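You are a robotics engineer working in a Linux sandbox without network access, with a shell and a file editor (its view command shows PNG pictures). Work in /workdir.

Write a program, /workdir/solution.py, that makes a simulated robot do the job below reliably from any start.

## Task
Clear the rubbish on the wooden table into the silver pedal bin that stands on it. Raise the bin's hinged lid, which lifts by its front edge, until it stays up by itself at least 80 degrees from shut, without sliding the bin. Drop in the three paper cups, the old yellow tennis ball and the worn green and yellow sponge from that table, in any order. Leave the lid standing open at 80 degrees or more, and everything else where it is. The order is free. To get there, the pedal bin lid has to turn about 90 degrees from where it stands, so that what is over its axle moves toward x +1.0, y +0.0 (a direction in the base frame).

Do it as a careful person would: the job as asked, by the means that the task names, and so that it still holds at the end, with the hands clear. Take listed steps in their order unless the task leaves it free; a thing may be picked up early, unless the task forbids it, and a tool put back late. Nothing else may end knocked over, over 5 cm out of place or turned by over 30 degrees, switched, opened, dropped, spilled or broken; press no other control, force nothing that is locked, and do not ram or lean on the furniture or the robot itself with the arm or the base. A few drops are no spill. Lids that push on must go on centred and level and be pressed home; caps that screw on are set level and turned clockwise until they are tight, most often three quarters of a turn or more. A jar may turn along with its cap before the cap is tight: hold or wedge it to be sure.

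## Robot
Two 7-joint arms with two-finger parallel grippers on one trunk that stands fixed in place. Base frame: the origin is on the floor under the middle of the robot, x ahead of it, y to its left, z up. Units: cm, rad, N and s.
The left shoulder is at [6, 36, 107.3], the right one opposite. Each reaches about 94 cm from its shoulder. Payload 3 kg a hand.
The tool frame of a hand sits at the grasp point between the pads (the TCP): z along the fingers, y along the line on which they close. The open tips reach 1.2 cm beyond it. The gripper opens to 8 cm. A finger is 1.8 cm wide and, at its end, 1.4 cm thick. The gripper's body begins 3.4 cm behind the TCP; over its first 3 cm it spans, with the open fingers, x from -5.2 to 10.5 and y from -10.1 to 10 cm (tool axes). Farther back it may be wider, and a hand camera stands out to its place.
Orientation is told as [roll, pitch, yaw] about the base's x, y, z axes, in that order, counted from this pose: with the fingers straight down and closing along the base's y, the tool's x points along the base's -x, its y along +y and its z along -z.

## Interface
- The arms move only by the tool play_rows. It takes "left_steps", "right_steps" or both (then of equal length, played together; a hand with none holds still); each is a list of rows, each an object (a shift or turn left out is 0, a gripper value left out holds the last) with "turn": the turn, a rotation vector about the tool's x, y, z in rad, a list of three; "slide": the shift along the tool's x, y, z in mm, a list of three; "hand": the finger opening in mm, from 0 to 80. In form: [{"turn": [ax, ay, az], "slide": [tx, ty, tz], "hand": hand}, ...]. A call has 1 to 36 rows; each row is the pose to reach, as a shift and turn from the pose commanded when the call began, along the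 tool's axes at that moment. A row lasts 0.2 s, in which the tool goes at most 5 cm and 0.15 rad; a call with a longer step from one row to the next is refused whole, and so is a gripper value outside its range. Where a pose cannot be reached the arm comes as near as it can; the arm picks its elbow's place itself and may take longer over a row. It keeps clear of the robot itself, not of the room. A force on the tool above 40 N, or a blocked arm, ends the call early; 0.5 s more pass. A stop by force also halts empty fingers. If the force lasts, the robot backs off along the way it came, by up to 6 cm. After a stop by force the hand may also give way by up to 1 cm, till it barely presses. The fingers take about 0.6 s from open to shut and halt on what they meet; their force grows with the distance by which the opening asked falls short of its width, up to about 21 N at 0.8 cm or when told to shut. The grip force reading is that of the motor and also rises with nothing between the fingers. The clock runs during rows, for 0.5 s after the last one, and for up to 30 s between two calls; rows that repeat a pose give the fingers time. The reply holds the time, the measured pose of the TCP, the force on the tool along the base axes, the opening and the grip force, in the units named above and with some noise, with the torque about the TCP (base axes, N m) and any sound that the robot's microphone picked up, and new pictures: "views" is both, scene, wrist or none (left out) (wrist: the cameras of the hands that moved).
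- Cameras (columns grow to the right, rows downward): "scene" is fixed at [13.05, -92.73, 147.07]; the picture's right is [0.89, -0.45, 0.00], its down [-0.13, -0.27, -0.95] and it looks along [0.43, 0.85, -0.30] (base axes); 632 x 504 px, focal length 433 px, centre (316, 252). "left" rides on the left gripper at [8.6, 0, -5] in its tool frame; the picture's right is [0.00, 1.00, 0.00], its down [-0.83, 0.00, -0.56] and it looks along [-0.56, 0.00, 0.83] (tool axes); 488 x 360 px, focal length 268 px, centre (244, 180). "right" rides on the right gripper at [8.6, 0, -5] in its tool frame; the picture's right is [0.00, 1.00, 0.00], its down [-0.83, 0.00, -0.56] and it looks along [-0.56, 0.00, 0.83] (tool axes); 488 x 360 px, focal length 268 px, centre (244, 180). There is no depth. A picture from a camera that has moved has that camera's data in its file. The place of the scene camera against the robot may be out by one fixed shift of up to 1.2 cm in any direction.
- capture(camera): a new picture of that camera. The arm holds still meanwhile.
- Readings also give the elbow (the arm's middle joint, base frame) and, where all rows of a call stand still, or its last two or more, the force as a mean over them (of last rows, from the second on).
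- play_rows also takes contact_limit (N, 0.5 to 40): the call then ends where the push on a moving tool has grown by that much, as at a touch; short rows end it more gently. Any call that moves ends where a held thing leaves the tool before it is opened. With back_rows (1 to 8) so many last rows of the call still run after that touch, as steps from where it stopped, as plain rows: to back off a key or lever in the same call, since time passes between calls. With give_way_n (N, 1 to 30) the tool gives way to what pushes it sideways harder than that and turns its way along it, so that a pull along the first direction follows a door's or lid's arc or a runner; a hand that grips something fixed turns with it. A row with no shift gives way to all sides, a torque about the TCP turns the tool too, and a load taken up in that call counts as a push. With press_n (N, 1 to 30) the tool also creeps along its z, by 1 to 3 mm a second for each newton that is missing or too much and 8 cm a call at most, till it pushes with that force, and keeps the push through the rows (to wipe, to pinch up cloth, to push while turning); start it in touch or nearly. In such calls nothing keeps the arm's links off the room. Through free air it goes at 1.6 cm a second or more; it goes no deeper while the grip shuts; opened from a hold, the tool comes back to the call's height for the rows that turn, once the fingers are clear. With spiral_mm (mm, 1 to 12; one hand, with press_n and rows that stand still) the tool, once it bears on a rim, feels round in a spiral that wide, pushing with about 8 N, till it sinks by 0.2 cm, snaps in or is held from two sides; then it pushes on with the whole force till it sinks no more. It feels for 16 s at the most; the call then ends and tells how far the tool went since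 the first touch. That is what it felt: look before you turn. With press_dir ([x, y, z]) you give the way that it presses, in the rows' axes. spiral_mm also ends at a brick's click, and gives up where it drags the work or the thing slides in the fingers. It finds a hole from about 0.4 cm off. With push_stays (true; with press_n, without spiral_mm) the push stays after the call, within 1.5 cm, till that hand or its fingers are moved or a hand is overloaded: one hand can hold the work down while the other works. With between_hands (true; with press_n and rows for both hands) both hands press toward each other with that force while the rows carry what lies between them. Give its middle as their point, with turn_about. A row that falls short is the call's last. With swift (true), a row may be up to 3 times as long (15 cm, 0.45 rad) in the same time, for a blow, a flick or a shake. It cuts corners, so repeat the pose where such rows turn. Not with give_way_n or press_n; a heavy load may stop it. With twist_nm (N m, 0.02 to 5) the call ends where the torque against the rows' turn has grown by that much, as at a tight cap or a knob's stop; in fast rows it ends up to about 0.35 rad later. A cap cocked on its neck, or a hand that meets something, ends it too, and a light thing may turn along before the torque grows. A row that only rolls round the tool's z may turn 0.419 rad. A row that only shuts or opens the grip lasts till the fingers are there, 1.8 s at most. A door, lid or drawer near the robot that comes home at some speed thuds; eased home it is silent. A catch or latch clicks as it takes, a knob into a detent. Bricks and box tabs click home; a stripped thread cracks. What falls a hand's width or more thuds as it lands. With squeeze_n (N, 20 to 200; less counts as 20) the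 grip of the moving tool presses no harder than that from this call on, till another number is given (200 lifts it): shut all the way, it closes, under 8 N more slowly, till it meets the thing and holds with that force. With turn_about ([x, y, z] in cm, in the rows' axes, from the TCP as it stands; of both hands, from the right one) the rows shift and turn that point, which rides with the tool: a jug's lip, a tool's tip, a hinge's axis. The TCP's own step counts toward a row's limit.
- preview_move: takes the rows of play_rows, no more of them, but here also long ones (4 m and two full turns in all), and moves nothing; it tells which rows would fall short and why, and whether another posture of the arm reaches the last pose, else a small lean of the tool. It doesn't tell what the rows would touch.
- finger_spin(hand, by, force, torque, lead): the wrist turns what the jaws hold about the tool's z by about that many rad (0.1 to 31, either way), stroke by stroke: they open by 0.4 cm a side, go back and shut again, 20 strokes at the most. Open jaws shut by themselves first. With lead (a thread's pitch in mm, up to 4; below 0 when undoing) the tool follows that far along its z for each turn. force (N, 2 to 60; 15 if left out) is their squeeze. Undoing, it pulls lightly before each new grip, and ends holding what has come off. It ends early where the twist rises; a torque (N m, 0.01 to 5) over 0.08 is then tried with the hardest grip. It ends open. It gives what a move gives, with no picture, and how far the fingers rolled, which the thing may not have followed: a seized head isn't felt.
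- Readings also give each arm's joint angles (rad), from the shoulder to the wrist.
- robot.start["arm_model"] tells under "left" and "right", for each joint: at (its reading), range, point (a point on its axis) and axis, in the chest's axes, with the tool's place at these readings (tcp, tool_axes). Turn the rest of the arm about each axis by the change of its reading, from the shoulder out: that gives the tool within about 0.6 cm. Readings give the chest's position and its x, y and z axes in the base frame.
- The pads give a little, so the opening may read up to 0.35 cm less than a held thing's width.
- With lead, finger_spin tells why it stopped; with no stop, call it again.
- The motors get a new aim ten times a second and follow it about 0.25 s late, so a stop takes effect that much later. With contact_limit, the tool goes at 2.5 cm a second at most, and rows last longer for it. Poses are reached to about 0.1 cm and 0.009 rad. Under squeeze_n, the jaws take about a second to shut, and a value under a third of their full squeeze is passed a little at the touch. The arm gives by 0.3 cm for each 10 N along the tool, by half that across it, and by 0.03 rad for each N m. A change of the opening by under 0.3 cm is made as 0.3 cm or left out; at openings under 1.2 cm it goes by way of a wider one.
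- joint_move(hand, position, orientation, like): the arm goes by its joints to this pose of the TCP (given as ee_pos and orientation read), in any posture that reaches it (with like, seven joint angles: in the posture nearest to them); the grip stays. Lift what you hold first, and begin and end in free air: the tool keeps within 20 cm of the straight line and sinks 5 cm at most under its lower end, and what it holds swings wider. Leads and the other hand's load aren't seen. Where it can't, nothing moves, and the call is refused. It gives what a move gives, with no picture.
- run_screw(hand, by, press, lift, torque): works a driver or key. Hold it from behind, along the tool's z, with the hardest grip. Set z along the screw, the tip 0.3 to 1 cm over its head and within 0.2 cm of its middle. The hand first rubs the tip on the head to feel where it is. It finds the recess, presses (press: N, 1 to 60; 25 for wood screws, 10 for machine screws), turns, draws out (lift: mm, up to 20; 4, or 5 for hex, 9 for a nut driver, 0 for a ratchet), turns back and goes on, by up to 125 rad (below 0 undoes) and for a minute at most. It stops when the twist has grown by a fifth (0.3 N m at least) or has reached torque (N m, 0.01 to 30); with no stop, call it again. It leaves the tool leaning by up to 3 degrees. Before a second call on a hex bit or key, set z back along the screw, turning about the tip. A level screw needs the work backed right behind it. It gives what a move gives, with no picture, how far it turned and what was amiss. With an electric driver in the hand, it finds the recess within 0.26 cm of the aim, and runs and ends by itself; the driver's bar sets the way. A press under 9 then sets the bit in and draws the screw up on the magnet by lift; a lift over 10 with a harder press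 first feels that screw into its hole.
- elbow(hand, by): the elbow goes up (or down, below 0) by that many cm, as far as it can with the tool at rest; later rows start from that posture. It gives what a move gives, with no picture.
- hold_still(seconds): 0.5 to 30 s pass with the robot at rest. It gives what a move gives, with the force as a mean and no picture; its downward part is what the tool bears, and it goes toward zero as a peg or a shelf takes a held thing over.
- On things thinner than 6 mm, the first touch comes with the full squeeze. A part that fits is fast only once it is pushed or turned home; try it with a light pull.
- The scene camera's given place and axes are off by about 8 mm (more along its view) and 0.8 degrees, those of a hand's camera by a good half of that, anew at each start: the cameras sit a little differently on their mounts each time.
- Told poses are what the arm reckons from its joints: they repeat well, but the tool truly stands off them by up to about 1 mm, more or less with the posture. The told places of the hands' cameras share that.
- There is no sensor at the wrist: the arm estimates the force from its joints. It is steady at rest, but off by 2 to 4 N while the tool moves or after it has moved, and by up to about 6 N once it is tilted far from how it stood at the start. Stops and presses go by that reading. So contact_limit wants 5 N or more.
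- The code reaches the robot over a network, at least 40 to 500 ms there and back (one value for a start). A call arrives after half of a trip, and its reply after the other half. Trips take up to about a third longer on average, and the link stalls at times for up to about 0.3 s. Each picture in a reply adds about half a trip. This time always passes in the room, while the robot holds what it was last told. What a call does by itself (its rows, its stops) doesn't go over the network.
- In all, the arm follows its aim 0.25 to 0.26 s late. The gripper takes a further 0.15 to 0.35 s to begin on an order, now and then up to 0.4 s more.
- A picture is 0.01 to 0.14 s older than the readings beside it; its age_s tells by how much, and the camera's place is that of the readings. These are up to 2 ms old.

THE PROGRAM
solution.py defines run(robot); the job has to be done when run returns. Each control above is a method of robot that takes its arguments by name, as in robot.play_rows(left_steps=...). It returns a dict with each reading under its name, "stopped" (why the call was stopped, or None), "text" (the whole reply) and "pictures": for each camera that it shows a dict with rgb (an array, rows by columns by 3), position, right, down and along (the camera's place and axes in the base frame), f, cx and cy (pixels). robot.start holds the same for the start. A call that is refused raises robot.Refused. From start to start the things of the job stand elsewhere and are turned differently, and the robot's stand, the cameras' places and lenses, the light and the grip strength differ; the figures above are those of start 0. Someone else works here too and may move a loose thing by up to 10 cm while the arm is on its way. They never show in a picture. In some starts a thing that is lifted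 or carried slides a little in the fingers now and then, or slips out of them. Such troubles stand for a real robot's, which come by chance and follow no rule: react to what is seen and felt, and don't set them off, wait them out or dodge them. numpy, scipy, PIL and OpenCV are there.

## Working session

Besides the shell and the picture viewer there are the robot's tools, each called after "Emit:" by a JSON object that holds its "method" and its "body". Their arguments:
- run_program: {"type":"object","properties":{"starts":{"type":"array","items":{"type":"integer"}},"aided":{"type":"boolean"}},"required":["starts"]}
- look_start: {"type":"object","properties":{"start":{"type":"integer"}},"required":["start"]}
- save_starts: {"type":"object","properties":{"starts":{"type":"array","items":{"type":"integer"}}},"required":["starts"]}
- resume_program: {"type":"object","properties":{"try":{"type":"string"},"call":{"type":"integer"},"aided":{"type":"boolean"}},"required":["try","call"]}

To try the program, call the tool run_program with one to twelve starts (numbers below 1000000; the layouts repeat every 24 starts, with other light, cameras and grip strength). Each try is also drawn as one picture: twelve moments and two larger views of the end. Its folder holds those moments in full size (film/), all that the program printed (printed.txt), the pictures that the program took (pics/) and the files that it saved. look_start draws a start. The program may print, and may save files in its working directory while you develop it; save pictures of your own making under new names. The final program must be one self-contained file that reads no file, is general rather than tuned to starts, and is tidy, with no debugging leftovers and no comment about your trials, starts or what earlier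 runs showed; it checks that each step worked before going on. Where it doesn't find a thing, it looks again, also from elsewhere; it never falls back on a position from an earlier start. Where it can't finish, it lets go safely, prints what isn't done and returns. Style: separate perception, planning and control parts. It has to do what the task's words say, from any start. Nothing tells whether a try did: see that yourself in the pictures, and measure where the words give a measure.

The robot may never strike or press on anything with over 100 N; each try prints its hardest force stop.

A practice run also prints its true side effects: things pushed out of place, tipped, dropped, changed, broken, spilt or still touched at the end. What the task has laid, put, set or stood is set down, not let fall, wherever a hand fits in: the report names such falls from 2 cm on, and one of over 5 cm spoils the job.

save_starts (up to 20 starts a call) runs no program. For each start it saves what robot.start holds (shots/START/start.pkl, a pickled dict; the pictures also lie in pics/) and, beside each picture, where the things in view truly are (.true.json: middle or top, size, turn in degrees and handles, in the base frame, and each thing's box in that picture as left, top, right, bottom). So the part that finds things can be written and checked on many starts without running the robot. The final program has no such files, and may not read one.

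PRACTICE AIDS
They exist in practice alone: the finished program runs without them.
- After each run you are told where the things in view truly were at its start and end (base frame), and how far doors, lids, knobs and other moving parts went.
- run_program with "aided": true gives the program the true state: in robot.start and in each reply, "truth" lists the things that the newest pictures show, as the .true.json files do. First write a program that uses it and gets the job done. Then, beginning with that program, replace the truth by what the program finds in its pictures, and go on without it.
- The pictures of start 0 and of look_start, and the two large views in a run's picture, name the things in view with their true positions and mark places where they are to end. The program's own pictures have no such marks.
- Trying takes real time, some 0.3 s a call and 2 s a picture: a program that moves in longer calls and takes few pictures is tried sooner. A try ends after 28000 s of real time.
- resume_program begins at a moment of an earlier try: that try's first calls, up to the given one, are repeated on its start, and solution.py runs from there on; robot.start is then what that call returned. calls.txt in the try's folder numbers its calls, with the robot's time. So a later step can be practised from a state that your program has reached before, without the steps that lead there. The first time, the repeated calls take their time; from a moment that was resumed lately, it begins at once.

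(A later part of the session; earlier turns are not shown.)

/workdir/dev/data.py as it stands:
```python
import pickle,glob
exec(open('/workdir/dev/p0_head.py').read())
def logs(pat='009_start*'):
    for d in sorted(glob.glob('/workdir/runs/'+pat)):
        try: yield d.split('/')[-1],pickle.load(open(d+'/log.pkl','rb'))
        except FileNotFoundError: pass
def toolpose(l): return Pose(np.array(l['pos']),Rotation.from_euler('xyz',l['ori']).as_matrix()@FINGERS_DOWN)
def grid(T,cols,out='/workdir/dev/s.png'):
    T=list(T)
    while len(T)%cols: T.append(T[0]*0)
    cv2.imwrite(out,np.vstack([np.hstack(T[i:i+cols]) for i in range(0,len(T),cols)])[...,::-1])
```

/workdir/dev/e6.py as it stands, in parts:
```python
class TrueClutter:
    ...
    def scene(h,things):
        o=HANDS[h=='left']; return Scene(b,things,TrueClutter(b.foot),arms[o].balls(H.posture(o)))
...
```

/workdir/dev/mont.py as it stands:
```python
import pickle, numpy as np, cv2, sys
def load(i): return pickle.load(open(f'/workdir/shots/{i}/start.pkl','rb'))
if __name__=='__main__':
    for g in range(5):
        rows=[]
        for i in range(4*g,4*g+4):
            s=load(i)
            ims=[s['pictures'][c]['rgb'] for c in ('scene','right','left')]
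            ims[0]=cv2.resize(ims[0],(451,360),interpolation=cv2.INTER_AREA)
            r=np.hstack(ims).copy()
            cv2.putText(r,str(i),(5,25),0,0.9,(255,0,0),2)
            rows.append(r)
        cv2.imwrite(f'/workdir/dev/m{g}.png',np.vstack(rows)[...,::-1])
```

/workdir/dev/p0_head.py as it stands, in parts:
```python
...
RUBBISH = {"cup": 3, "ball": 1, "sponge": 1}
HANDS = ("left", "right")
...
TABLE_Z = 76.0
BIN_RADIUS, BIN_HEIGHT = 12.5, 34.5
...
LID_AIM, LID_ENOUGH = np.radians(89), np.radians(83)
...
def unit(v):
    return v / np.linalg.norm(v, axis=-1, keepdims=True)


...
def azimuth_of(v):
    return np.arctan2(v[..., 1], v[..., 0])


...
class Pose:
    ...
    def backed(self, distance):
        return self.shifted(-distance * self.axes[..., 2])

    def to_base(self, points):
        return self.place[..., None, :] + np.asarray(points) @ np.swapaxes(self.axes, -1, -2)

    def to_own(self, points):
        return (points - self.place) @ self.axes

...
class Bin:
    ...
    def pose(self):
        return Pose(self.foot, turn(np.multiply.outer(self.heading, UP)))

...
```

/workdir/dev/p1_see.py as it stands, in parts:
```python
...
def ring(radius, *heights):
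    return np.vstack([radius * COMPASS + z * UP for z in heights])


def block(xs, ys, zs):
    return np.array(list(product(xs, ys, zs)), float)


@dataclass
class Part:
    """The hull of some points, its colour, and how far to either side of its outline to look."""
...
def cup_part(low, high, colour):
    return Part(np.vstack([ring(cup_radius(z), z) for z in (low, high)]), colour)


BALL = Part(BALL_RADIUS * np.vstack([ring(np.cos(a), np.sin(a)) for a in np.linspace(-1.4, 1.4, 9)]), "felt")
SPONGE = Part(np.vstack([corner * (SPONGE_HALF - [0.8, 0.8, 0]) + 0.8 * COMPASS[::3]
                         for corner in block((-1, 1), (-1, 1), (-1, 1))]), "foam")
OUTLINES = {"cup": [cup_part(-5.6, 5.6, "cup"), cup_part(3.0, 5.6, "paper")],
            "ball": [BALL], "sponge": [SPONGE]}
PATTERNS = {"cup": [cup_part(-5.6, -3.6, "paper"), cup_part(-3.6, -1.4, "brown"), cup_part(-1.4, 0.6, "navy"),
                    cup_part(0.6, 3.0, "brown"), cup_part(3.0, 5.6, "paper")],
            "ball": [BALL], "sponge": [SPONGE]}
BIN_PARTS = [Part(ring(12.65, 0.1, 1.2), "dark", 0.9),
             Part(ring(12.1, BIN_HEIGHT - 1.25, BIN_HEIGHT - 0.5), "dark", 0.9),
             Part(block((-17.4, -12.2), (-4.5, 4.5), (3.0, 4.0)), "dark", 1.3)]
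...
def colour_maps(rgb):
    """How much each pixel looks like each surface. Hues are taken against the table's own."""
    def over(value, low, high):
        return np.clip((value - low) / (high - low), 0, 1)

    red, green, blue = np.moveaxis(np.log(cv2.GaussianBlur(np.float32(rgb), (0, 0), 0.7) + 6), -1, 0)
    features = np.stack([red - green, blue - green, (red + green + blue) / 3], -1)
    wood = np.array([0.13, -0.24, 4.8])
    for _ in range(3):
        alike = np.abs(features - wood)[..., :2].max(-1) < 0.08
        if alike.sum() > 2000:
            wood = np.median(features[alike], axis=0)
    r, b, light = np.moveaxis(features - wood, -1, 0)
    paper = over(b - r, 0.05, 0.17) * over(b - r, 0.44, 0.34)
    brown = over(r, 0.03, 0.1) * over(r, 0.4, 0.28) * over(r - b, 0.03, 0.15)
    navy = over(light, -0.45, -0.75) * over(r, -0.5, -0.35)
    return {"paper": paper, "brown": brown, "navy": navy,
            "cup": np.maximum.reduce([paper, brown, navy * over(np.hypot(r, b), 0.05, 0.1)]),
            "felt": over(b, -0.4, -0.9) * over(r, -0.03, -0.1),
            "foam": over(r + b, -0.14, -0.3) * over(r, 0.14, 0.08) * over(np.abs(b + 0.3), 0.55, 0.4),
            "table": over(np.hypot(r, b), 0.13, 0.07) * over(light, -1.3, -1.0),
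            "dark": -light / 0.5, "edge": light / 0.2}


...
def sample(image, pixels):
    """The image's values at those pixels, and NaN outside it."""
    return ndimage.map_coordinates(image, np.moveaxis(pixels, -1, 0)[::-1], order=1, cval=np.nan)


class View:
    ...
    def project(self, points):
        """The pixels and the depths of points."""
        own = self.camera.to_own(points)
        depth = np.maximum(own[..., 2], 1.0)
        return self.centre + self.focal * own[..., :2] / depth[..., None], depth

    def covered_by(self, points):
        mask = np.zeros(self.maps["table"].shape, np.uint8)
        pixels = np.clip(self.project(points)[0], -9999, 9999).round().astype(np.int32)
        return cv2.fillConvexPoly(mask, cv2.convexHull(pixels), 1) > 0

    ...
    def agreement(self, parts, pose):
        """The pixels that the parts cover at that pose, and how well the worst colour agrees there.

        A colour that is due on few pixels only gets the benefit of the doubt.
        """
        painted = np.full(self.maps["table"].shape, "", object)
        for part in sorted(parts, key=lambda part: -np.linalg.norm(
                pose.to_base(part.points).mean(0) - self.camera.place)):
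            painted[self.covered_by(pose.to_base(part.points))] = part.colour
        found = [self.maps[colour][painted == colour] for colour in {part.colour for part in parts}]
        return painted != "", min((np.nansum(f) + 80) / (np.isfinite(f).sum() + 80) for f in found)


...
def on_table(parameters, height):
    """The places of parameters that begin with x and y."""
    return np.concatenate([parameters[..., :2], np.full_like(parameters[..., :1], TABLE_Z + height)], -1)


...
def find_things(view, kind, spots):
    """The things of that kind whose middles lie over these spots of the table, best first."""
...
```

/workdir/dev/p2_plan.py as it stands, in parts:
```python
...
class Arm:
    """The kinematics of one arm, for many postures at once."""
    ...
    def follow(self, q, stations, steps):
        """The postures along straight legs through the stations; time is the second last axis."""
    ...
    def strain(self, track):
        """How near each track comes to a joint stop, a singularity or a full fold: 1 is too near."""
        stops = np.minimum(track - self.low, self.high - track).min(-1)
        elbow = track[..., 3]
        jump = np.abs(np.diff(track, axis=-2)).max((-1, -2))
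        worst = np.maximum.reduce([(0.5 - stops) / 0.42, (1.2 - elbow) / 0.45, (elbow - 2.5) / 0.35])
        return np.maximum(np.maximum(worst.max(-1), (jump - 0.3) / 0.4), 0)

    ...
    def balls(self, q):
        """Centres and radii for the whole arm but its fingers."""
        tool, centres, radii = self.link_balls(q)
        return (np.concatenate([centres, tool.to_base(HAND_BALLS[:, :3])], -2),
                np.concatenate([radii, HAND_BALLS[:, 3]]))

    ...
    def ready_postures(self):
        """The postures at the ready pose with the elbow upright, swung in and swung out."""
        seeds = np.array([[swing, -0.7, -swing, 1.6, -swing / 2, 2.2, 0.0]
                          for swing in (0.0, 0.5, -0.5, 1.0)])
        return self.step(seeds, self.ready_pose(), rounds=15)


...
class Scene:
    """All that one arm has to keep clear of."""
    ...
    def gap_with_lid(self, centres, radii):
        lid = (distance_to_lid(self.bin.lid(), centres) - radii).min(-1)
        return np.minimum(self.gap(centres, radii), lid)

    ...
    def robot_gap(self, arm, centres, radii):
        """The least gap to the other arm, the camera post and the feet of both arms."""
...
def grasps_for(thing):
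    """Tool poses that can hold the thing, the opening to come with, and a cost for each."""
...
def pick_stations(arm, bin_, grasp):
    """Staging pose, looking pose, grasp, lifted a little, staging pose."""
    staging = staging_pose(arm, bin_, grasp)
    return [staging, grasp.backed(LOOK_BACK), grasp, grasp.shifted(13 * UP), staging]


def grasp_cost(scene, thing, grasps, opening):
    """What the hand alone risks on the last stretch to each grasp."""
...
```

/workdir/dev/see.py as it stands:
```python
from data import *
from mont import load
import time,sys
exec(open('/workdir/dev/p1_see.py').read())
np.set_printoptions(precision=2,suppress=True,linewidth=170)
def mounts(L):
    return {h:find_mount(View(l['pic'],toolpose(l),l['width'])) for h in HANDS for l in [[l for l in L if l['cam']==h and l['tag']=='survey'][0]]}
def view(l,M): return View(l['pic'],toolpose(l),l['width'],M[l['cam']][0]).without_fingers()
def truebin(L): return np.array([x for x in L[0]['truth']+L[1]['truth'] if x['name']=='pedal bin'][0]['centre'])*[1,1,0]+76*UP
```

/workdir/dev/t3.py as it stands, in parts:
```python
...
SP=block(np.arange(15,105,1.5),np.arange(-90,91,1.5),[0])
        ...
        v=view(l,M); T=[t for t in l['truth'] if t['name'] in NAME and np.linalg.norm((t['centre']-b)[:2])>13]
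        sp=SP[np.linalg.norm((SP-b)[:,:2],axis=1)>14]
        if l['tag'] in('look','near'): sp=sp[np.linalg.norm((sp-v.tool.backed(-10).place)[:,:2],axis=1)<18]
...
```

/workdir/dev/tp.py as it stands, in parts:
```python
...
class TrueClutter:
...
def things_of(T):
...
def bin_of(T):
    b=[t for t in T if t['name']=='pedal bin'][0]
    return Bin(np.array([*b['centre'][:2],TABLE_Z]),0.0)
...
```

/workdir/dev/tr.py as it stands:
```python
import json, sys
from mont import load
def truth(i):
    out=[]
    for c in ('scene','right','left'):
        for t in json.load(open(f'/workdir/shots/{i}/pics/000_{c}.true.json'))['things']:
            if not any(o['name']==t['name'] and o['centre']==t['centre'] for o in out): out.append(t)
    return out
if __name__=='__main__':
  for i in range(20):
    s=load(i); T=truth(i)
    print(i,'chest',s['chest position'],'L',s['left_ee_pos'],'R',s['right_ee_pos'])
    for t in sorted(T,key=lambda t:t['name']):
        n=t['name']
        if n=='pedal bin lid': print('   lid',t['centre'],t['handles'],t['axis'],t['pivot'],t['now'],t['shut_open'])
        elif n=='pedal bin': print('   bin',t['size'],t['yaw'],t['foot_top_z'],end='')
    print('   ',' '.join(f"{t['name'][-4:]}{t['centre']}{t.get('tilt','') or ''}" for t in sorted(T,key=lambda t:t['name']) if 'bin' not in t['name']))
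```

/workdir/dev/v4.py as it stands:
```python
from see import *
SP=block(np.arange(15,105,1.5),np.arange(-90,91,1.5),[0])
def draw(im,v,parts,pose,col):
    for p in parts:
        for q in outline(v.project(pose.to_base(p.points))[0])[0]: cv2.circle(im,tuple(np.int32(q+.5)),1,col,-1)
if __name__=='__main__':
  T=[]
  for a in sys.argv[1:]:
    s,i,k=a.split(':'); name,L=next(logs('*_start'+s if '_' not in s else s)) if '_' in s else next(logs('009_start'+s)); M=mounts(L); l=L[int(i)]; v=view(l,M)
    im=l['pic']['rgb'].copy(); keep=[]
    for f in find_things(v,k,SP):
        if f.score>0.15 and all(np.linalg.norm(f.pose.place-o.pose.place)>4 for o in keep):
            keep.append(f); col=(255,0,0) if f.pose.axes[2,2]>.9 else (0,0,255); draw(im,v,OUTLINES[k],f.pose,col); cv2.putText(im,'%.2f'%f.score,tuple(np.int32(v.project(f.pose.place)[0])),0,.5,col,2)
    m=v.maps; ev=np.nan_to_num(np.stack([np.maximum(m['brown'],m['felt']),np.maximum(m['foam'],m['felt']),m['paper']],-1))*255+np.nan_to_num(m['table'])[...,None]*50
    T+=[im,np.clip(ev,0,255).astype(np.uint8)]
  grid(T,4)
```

```bash
cd /workdir/dev; python3 - <<'E'
s=open('p1_see.py').read()
a=s.index("PATTERNS = "); b=s.index("BIN_PARTS = ")
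s=s[:a]+'''PATTERNS = {"cup": [cup_part(-5.6, -3.6, "paper"), cup_part(-3.6, 3.0, "sleeve"), cup_part(3.0, 5.6, "paper")],
            "ball": [BALL], "sponge": [SPONGE]}
'''+s[b:]
s=s.replace('''    navy = over(light, -0.45, -0.75) * over(r, -0.5, -0.35)
''','''    navy = over(light, -0.45, -0.75) * over(r, -0.5, -0.35) * over(np.hypot(r, b), 0.05, 0.1)
''')
s=s.replace('''    return {"paper": paper, "brown": brown, "navy": navy,
            "cup": np.maximum.reduce([paper, brown, navy * over(np.hypot(r, b), 0.05, 0.1)]),
''','''    return {"paper": paper, "cup": np.maximum.reduce([paper, brown, navy]),
            "sleeve": 2 * brown,            # only about half of a sleeve is brown
''')
s+='''

def spots_in_sight(view, bin_):
    """The spots of the table that the view shows steeply enough, and that the bin doesn't hide."""
    spots = block(np.arange(5, 110, 1.5), np.arange(-100, 100, 1.5), [0])
    sights = view.camera.place + np.linspace(0, 1, 25)[:, None, None] * (on_table(spots, 3.0) - view.camera.place)
    x, y, z = np.moveaxis(bin_.pose.to_own(sights), -1, 0)
    hidden = ((np.hypot(x, y) < BIN_RADIUS + 1) & (z < BIN_HEIGHT + 2)).any(0)
    steep = unit(view.camera.place - on_table(spots, 0.0))[:, 2] > 0.58
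    return spots[steep & ~hidden]


def find_rubbish(views, bin_, kinds):
    """All things of these kinds that the views show, each as the view that shows it best has it."""
    sightings = [(thing.score / np.linalg.norm(thing.pose.place - view.camera.place) ** 2, thing)
                 for view in views for kind in kinds
                 for thing in find_things(view, kind, spots_in_sight(view, bin_))]
    things = []
    for _, thing in sorted(sightings, key=lambda sighting: -sighting[0]):
        if all(other.kind != thing.kind or apart(other, thing) > 7 for other in things):
            things.append(thing)
    return things
'''
open('p1_see.py','w').write(s)
s=open('p0_head.py').read()
s=s.replace('''@dataclass
class Bin:''','''def apart(a, b):
    return np.linalg.norm(a.pose.place - b.pose.place)


@dataclass
class Bin:''')
open('p0_head.py','w').write(s)
s=open('t3.py').read()
s=s.replace("sp=SP[np.linalg.norm((SP-b)[:,:2],axis=1)>14]","sp=spots_in_sight(v,Bin(b,0.))")
open('t3.py','w').write(s)
E
python3 t3.py '00[79]_*' survey,look,near
```

```text
survey cup own 130 score [0.24 0.3  0.67 0.78 0.8 ] err [0.51 0.85 1.06] mean tool [ 0.   -0.03 -0.  ] t 1.8
       [('start4', 3, 0.24, [0.4, -0.1], 1.0), ('start9', 18, 0.25, [-0.4, 0.3], 1.0), ('start4', 27, 0.26, [0.4, -0.1], 1.0)]
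survey cup other 36 score [0.13 0.25 0.61 0.77 0.81] err [0.68 1.67 2.59] mean tool [-0.17 -0.2  -0.  ] t 1.6
survey cup othermiss 89 score [0. 0. 0. 0. 0.]
survey cup false 225 score [0.1  0.1  0.12 0.16 0.31]
       [('start5', 54, 0.31, [31.0, -92.0], 0.1), ('start5', 27, 0.3, [31.0, -92.0], 0.1), ('start5', 45, 0.29, [31.0, -92.0], 0.1), ('start8', 45, 0.25, [30.0, -92.0], 0.1)]
survey ball own 54 score [0.22 0.39 0.64 0.7  0.73] err [0.44 1.15 1.23] mean tool [ 0.04  0.13 -0.02] t 0.0
       [('start1', 17, 0.22, [0.7, 0.7], 1.0), ('start1', 2, 0.23, [0.9, 0.6], 1.0), ('start1', 26, 0.23, [0.7, 0.7], 1.0)]
survey ball other 15 score [0.4  0.41 0.68 0.72 0.73] err [1.26 1.48 1.63] mean tool [0.83 0.64 0.04] t 0.0
survey ball othermiss 39 score [0. 0. 0. 0. 0.]
survey sponge own 20 score [0.84 0.85 0.89 0.92 0.94] err [0.4  0.78 0.88] mean tool [ 0.05 -0.04 -0.01] t 0.3
       [('start5', 3, 0.84, [-0.1, -0.7], 1.0), ('start8', 8, 0.84, [-0.9, 0.0], 1.0), ('start8', 2, 0.85, [-0.9, -0.0], 1.0)]
survey sponge other 13 score [0.13 0.82 0.88 0.9  0.91] err [0.8  2.49 3.3 ] mean tool [-0.02 -0.38 -0.36] t 0.2
survey sponge othermiss 7 score [0. 0. 0. 0. 0.]
survey sponge false 38 score [0.1  0.1  0.12 0.47 0.48]
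       [('start2', 17, 0.48, [37.0, 114.0], 0.0), ('start2', 2, 0.48, [37.0, 113.0], 0.0), ('start2', 53, 0.48, [37.0, 114.0], 0.0), ('start2', 35, 0.48, [37.0, 114.0], 0.0)]
look cup own 32 score [0.18 0.42 0.79 0.88 0.9 ] err [0.19 0.28 0.52] mean tool [ 0.07  0.05 -0.01] t 0.6
       [('start5', 20, 0.18, [0.0, -0.1], 1.0), ('start8', 20, 0.3, [-0.1, -0.1], 1.0), ('start4', 20, 0.32, [0.2, 0.1], 1.0)]
look cup other 6 score [0.15 0.28 0.47 0.76 0.82] err [0.43 0.84 1.15] mean tool [ 0.25 -0.02 -0.  ] t 0.6
look cup othermiss 58 score [0. 0. 0. 0. 0.]
look ball own 10 score [0.77 0.82 0.84 0.88 0.89] err [0.19 0.31 0.39] mean tool [ 0.13 -0.01  0.  ] t 0.0
       [('start8', 38, 0.77, [0.1, 0.3], 1.0), ('start4', 47, 0.82, [0.1, -0.0], 1.0), ('start10', 38, 0.82, [-0.1, 0.1], 1.0)]
look ball other 6 score [0.21 0.3  0.44 0.64 0.73] err [0.78 1.82 2.23] mean tool [ 0.86 -0.11 -0.  ] t 0.0
look ball othermiss 28 score [0. 0. 0. 0. 0.]
look sponge own 10 score [0.96 0.96 0.97 0.98 0.99] err [0.21 0.4  0.42] mean tool [ 0.2   0.05 -0.02] t 0.1
       [('start9', 11, 0.96, [-0.4, -0.1], 1.0), ('start2', 11, 0.96, [-0.3, -0.2], 1.0), ('start0', 11, 0.96, [-0.2, 0.1], 1.0)]
near cup own 32 score [0.43 0.49 0.75 0.86 0.88] err [0.13 0.37 1.75] mean tool [0.02 0.08 0.  ] t 0.6
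       [('start9', 21, 0.43, [0.4, -0.0], 1.0), ('start3', 48, 0.44, [1.7, 0.5], 1.0), ('start4', 30, 0.45, [0.3, -0.3], 1.0)]
near cup other 3 score [0.1  0.11 0.17 0.24 0.26] err [1.32 1.46 1.49] mean tool [ 0.03 -0.56  0.03] t 0.6
near cup othermiss 61 score [0. 0. 0. 0. 0.]
near ball own 10 score [0.8  0.81 0.84 0.91 0.93] err [0.21 0.32 0.36] mean tool [ 0.15  0.02 -0.  ] t 0.0
       [('start0', 39, 0.8, [0.0, -0.2], 1.0), ('start8', 39, 0.81, [0.2, 0.3], 1.0), ('start10', 39, 0.81, [-0.0, 0.2], 1.0)]
near ball other 3 score [0.54 0.55 0.59 0.82 0.88] err [0.59 1.16 1.3 ] mean tool [ 0.59  0.26 -0.05] t 0.0
near ball othermiss 31 score [0. 0. 0. 0. 0.]
near sponge own 10 score [0.94 0.95 0.96 0.98 0.99] err [0.21 0.33 0.36] mean tool [ 0.2   0.05 -0.01] t 0.2
       [('start8', 12, 0.94, [0.3, -0.2], 1.0), ('start7', 12, 0.95, [-0.2, 0.2], 1.0), ('start9', 12, 0.95, [-0.4, -0.0], 1.0)]
```

```bash
cd /workdir/dev; sed -i "s/m\['brown'\]/m['sleeve']/" v4.py; python3 v4.py 4:3:cup 9:18:cup 5:20:cup 8:20:cup 5:54:cup 2:17:sponge 007_start1:17:ball 4:20:cup
```

```text
(no output)
```

View /workdir/dev/s.png

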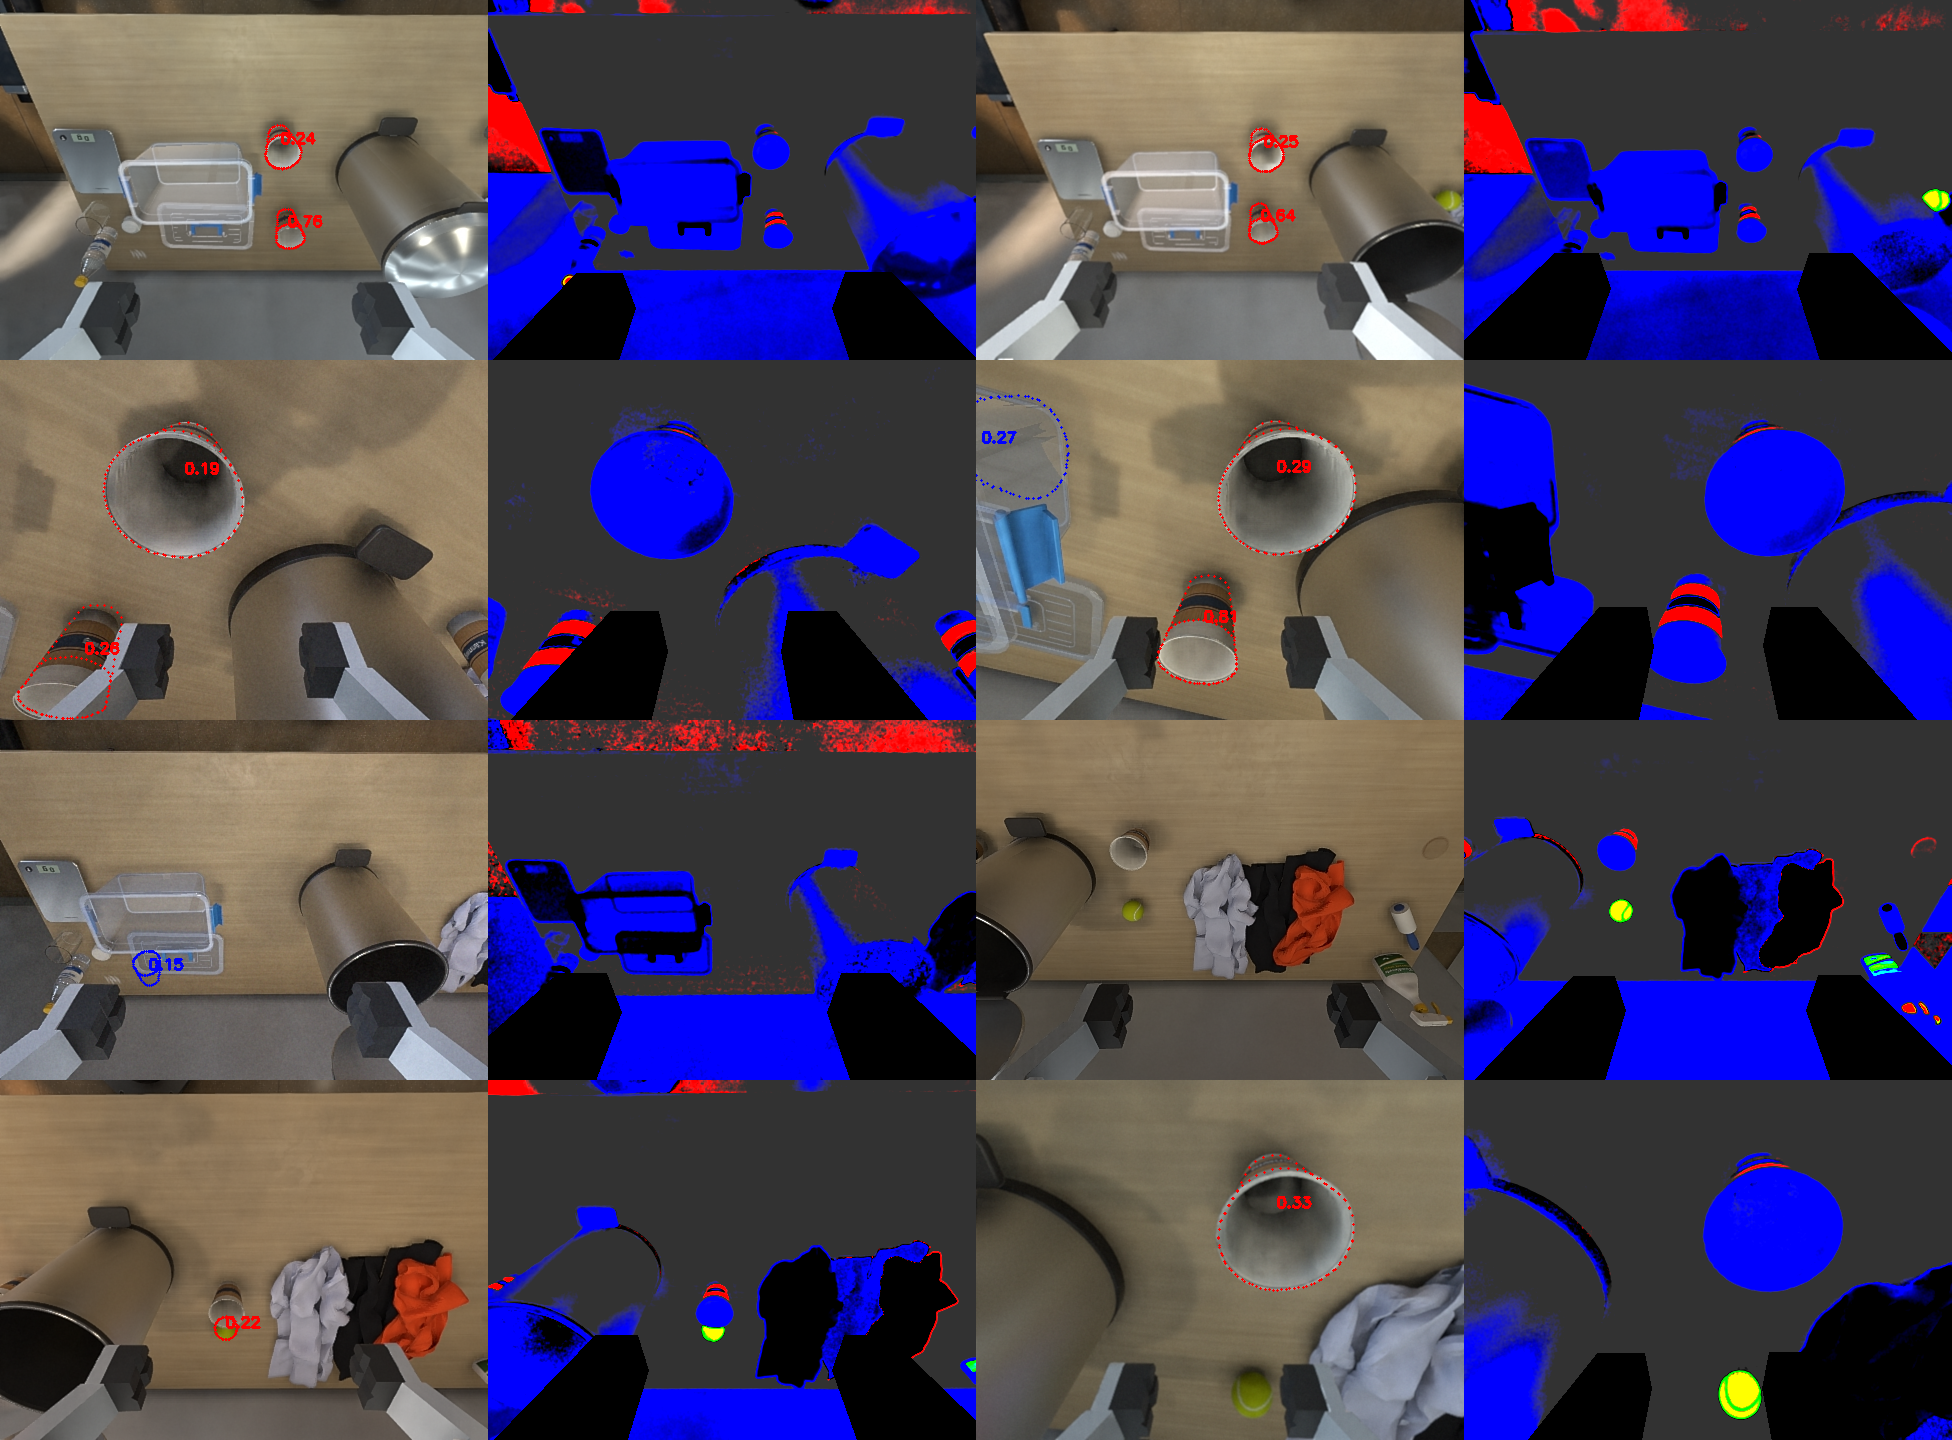

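```bash
cd /workdir/dev; python3 - <<'E'
s=open('p1_see.py').read()
s=s.replace('''        return painted != "", min((np.nansum(f) + 80) / (np.isfinite(f).sum() + 80) for f in found)
''','''        doubt = 50 + 0.15 * (painted != "").sum()
        return painted != "", min((np.nansum(f) + doubt) / (np.isfinite(f).sum() + doubt) for f in found)
''')
s=s.replace('"sleeve": 2 * brown,            # only about half of a sleeve is brown','"sleeve": 1.8 * brown + 0.5 * navy,')
s=s.replace('''    """The spots of the table that the view shows steeply enough, and that the bin doesn't hide."""
    spots = block(np.arange(5, 110, 1.5), np.arange(-100, 100, 1.5), [0])
''','''    """The spots of the table near the arms that the view shows steeply and the bin doesn't hide."""
    spots = block(np.arange(5, 105, 1.5), np.arange(-100, 100, 1.5), [0])
    spots = spots[np.hypot(spots[:, 0], np.abs(spots[:, 1]) - 30) < 104]
''')
s+='''

class Clutter:
    """What else stands on the table: the space over it that no view has seen to be empty."""
    CELL = 2.0
    CORNER = np.array([0.0, -100.0, TABLE_Z + 1.0])
    SHAPE = (60, 100, 9)

    def __init__(self, views, bin_, things):
        cells = self.CORNER + self.CELL * np.moveaxis(np.indices(self.SHAPE), 0, -1)
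        known = [bin_.pose.to_base(ring(BIN_RADIUS + 1.5, 0, BIN_HEIGHT + 4)),
                 bin_.pose.to_base(BIN_PARTS[2].points * 1.1)]
        known += [thing.pose.to_base(1.25 * OUTLINES[thing.kind][0].points) for thing in things]
        seen, empty = False, False
        for view in views:
            bare = cv2.medianBlur(np.uint8(view.maps["table"] > 0.5), 5)
            clear_to = np.where(np.isnan(view.maps["table"]), np.nan, 999.0 * bare)
            for points in known:
                clear_to[view.covered_by(points) & (clear_to < 999)] = view.project(points)[1].max()
            pixels, depth = view.project(cells)
            limit = sample(clear_to, pixels.round())
            seen, empty = seen | np.isfinite(limit), empty | (depth < limit)
        filled = seen & ~empty
        self.field = self.CELL * np.where(filled, 0.5 - ndimage.distance_transform_edt(filled),
                                          ndimage.distance_transform_edt(~filled) - 0.5)

    def distance(self, points):
        index = np.moveaxis((points - self.CORNER) / self.CELL, -1, 0)
        above = np.maximum(index[2] - self.SHAPE[2] + 1, 0) * self.CELL
        flat = ndimage.map_coordinates(self.field, index, order=1, mode="nearest")
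        return np.where(above > 0, np.hypot(np.maximum(flat, 0), above), flat)
'''
open('p1_see.py','w').write(s)
E
python3 t3.py '00[79]_*' survey,look,near | grep -A1 -E "cup own|cup false|sponge false"
cat > t4.py <<'E'
from see import *
T=[]
for name,L in logs('009_*'):
    M=mounts(L); b=truebin(L); S=[view(l,M) for l in L if l['tag']=='survey'][2:4]
    B=Bin(b,0.,1.55); th=[t for t in find_rubbish(S,B,RUBBISH) if t.score>.3]
    t0=time.time(); C=Clutter(S,B,th); print(time.time()-t0)
    h=((C.field<0)*np.arange(1,10)).max(-1)
    im=cv2.applyColorMap(np.uint8(h*28),cv2.COLORMAP_JET)[...,::-1]; im=cv2.resize(im,None,fx=4.8,fy=4.8,interpolation=0)
    P=lambda p:(int(((p[1]+100)/2+.5)*4.8),int((p[0]/2+.5)*4.8))
    cv2.circle(im,P(b),30,(255,255,255),1)
    for t in th: cv2.circle(im,P(t.pose.place),10,(255,255,255),2)
    cv2.rectangle(im,P(b+[-12,-72,0]),P(b+[10,-38,0]),(255,255,255),1)
    T.append(im)
grid(T,4)
E
python3 t4.py | tail -1
```

```text
survey cup own 130 score [0.44 0.48 0.72 0.79 0.81] err [0.51 0.85 1.06] mean tool [ 0.   -0.03 -0.  ] t 1.4
       [('start9', 18, 0.44, [-0.4, 0.3], 1.0), ('start9', 3, 0.44, [-0.5, 0.3], 1.0), ('start1', 3, 0.44, [-0.1, -0.2], 1.0)]
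--
survey cup false 859 score [0.1  0.12 0.18 0.26 0.29]
       [('start1', 40, 0.29, [28.0, 64.0], 0.1), ('start1', 8, 0.29, [27.0, 64.0], 0.1), ('start1', 58, 0.29, [29.0, 64.0], 0.1), ('start1', 31, 0.29, [28.0, 64.0], 0.1)]
--
survey sponge false 43 score [0.1  0.1  0.12 0.18 0.2 ]
       [('start4', 2, 0.2, [23.0, 31.0], 1.0), ('start4', 44, 0.19, [23.0, 31.0], 1.0), ('start4', 35, 0.19, [23.0, 31.0], 1.0), ('start4', 26, 0.19, [23.0, 31.0], 1.0)]
look cup own 32 score [0.58 0.67 0.79 0.89 0.92] err [0.19 0.28 0.52] mean tool [ 0.07  0.05 -0.01] t 0.6
       [('start4', 29, 0.58, [0.0, -0.3], 1.0), ('start5', 38, 0.64, [-0.1, 0.2], 1.0), ('start9', 20, 0.66, [0.4, -0.0], 1.0)]
--
look cup false 39 score [0.1  0.11 0.14 0.19 0.21]
       [('start7', 47, 0.21, [22.0, -40.0], 0.1), ('start7', 11, 0.2, [-12.0, -4.0], 0.1), ('start8', 11, 0.2, [-41.0, 9.0], 0.1), ('start1', 11, 0.2, [-42.0, 7.0], 0.1)]
--
near cup own 32 score [0.44 0.49 0.76 0.87 0.91] err [0.13 0.37 1.75] mean tool [0.02 0.08 0.  ] t 0.6
       [('start9', 21, 0.44, [0.4, -0.0], 1.0), ('start3', 48, 0.45, [1.7, 0.5], 1.0), ('start4', 30, 0.46, [0.3, -0.3], 1.0)]
--
near cup false 16 score [0.11 0.12 0.15 0.21 0.27]
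       [('start0', 48, 0.27, [5.0, -47.0], 0.1), ('start7', 48, 0.23, [21.0, -41.0], 0.1), ('start10', 48, 0.2, [19.0, -36.0], 1.0), ('start5', 12, 0.17, [-42.0, -9.0], 0.1)]
0.02797389030456543
```

View /workdir/dev/s.png

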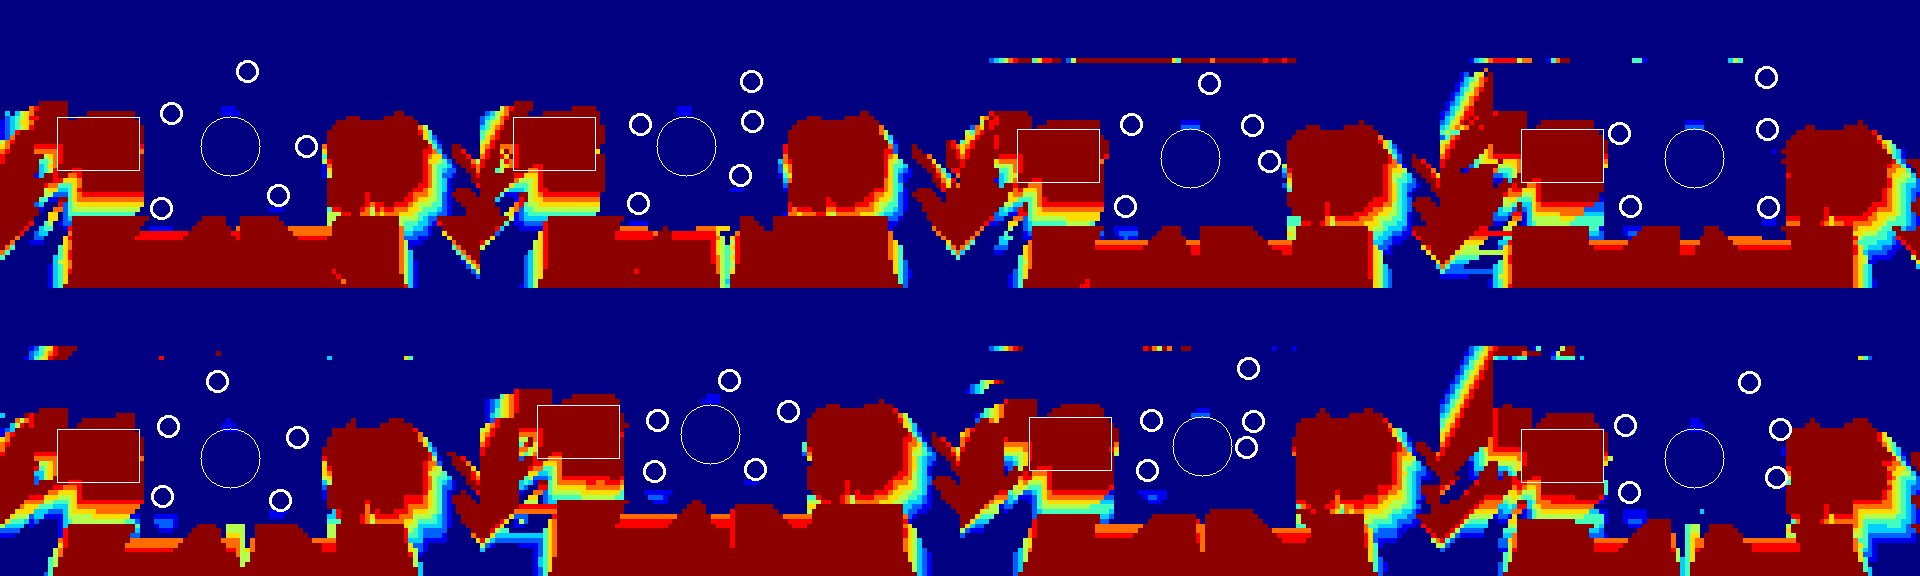

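```bash
cd /workdir/dev; cat > v5.py <<'E'
from see import *
from tr import truth
T=[]
for i in (12,13):
    s=load(i); T+=[s['pictures'][c]['rgb'] for c in HANDS]
    print([t for t in truth(i) if t['name'] in('sponge','pedal bin')])
grid(T,4)
for i in range(20):
    t=truth(i); b=np.array([x for x in t if x['name']=='pedal bin'][0]['centre']); sp=[x for x in t if x['name']=='sponge']
    if sp:
        C=np.array(sp[0]['corners'])[:,:2]; e=max([C[1]-C[0],C[2]-C[1]],key=np.linalg.norm); d=sp[0]['centre']-b
        print(i,d[:2],'r %.1f'%np.hypot(*d[:2]),'long axis vs radial %.0f'%((np.degrees(azimuth_of(e)-azimuth_of(d))+90)%180-90))
E
python3 v5.py
```

```text
[{'name': 'pedal bin', 'centre': [65.0, 0.0, 93.2], 'size': [25.0, 25.0, 34.5], 'yaw': -90.0, 'tilt': 0, 'foot_top_z': [76.0, 110.5], 'box': [255, 225, 335, 353]}, {'name': 'sponge', 'centre': [28.4, 34.1, 77.6], 'corners': [[29.7, 28.9, 76.3], [32.8, 37.3, 77.7], [27.1, 39.3, 76.3], [24.0, 30.9, 76.3]], 'top_z': 79.2, 'box': [295, 426, 345, 472]}]
[{'name': 'pedal bin', 'centre': [75.0, 5.0, 93.2], 'size': [25.0, 25.0, 34.5], 'yaw': -90.0, 'tilt': 0, 'foot_top_z': [76.0, 110.5], 'box': [224, 241, 314, 381]}, {'name': 'sponge', 'centre': [53.8, 11.8, 77.6], 'corners': [[53.2, 6.4, 76.3], [59.0, 13.3, 76.3], [54.4, 17.1, 77.7], [48.6, 10.3, 78.9]], 'top_z': 79.2, 'box': [297, 377, 336, 408]}]
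0 [-27.9  36.5] r 45.9 long axis vs radial 32
1 [-28.8  13.2] r 31.7 long axis vs radial 6
2 [-27.1  27.4] r 38.5 long axis vs radial -77
3 [-31.3   7.9] r 32.3 long axis vs radial 61
4 [-33.7  29.8] r 45.0 long axis vs radial 72
5 [-31.8  -4.7] r 32.1 long axis vs radial 76
6 [-31.1  14.5] r 34.3 long axis vs radial 82
7 [-22.3   7.4] r 23.5 long axis vs radial 25
8 [-31.6  19.1] r 36.9 long axis vs radial 14
9 [-31.7  22.8] r 39.0 long axis vs radial 53
10 [-30.9   7.4] r 31.8 long axis vs radial 77
11 [-31.1   4.9] r 31.5 long axis vs radial 3
12 [-36.6  34.1] r 50.0 long axis vs radial -67
13 [-21.2   6.8] r 22.3 long axis vs radial 68
14 [-11.4  35.7] r 37.5 long axis vs radial -32
15 [-5.3 22. ] r 22.6 long axis vs radial -19
16 [-25.6  -9.3] r 27.2 long axis vs radial 63
17 [-25.6   1.9] r 25.7 long axis vs radial 8
18 [-33.4   8.4] r 34.4 long axis vs radial 45
19 [-31.1  31.6] r 44.3 long axis vs radial -65
```

View /workdir/dev/s.png

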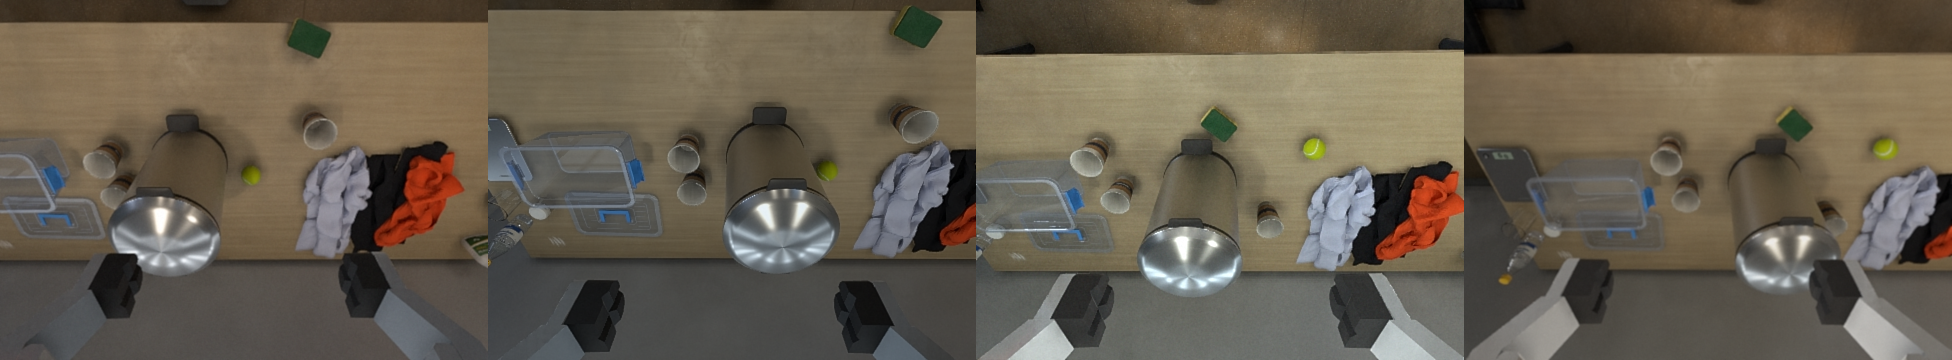

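```bash
cd /workdir/dev; cat > dbg.py <<'E'
from tp import *
np.set_printoptions(precision=2,suppress=True,linewidth=170)
i=int(sys.argv[1]); s=load(i); T=truth(i); things=things_of(T); b=bin_of(T); b.lid_angle=LID_AIM
arms={h:Arm(h,s) for h in HANDS}
oth={h:arms[o].balls(arms[o].ready_postures()[0]) for h,o in (HANDS,HANDS[::-1])}
t=[x for x in things if x.kind=='sponge'][0]; rest=[x for x in things if x is not t]
for h in HANDS:
    arm=arms[h]; scene=Scene(b,rest,TrueClutter(b.foot),oth[h])
    grasps, opening, style = grasps_for(t); hc=style+grasp_cost(scene,t,grasps,opening)
    wrist = grasps.backed(20.7).place - arm.shoulder
    stretch = np.hypot(np.hypot(wrist[:, 0], wrist[:, 1]) - 8.8, wrist[:, 2])
    print(h,'finite',np.isfinite(hc).sum(),'stretch',stretch.min(),stretch.max())
    idx=np.nonzero(np.isfinite(hc))[0]
    if not len(idx): continue
    ready=arm.ready_postures(); index, postures = np.repeat(idx, len(ready)), np.tile(ready, (len(idx), 1))
    st=pick_stations(arm,b,grasps[index]); track=arm.follow(postures,st,[8,7,2,2,7])
    c,r=arm.balls(track); S=arm.strain(track); G=scene.gap_with_lid(c,r).min(-1); R=scene.robot_gap(arm,c,r).min(-1)
    print((S<1).sum(),(G>.5).sum(),(R>.5).sum(),((S<1)&(G>.5)&(R>.5)).sum())
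    for k in np.argsort(S)[:4]: print(S[k],G[k],R[k],stretch[index[k]],track[k,16],track[k,:,3].max())
E
python3 dbg.py 12; python3 dbg.py 13; python3 -c "
from tp import *
a=Arm('left',load(0)); print(a.low,a.high)"
```

```text
left finite 44 stretch 13.870885568568472 29.08627883825127
0 173 17 0
1.0824496095653517 2.4675143196703004 6.014513407335004 28.10186252553692 [-0.81  0.29  0.42  2.81  0.69  0.84  0.17] 2.878857363347873
1.1247142461059694 2.4680948177258273 6.015254439231837 28.10186252553692 [-0.31  0.27 -0.03  2.8   0.84  0.93  0.07] 2.8936499861370892
1.1684391364504585 2.467028860292075 6.015830889350463 28.10186252553692 [ 0.18  0.31 -0.47  2.78  0.96  1.04 -0.02] 2.9089536977576604
1.2058547834761337 2.4699803971774514 6.013912215490302 28.10186252553692 [ 0.44  0.38 -0.71  2.77  1.03  1.12 -0.07] 2.922049174216647
right finite 44 stretch 50.06829473343713 83.77716454363676
56 153 0 0
0.0 1.7095935190941107 -1.3687653404654165 55.63908745034413 [ 1.15  0.89  0.05  1.7  -0.61  0.03  0.56] 2.211630633619784
0.0 1.7012425840146905 -1.3700459260833808 55.63908745034413 [ 1.25  0.89 -0.02  1.74 -0.26 -0.01  0.28] 2.213913118302548
0.0 3.5932007851051653 -7.761018477081003 58.560167511260374 [-1.13 -1.21  2.23  1.55  1.37  0.67 -0.66] 2.031711662642902
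0.0 3.5965958667420894 -1.520037867376847 58.560167511260374 [ 1.08  0.89  0.18  1.64 -0.44  0.29  0.35] 2.0814848968331843
left finite 0 stretch 42.31468805919146 54.98674875602939
right finite 0 stretch 44.41809990009501 77.92846079897824
[-2.86234 -1.72788 -2.86234  0.10472 -2.86234 -0.57596 -3.64774] [2.86234 1.72788 2.86234 3.03687 2.86234 3.12414 2.07694]
```

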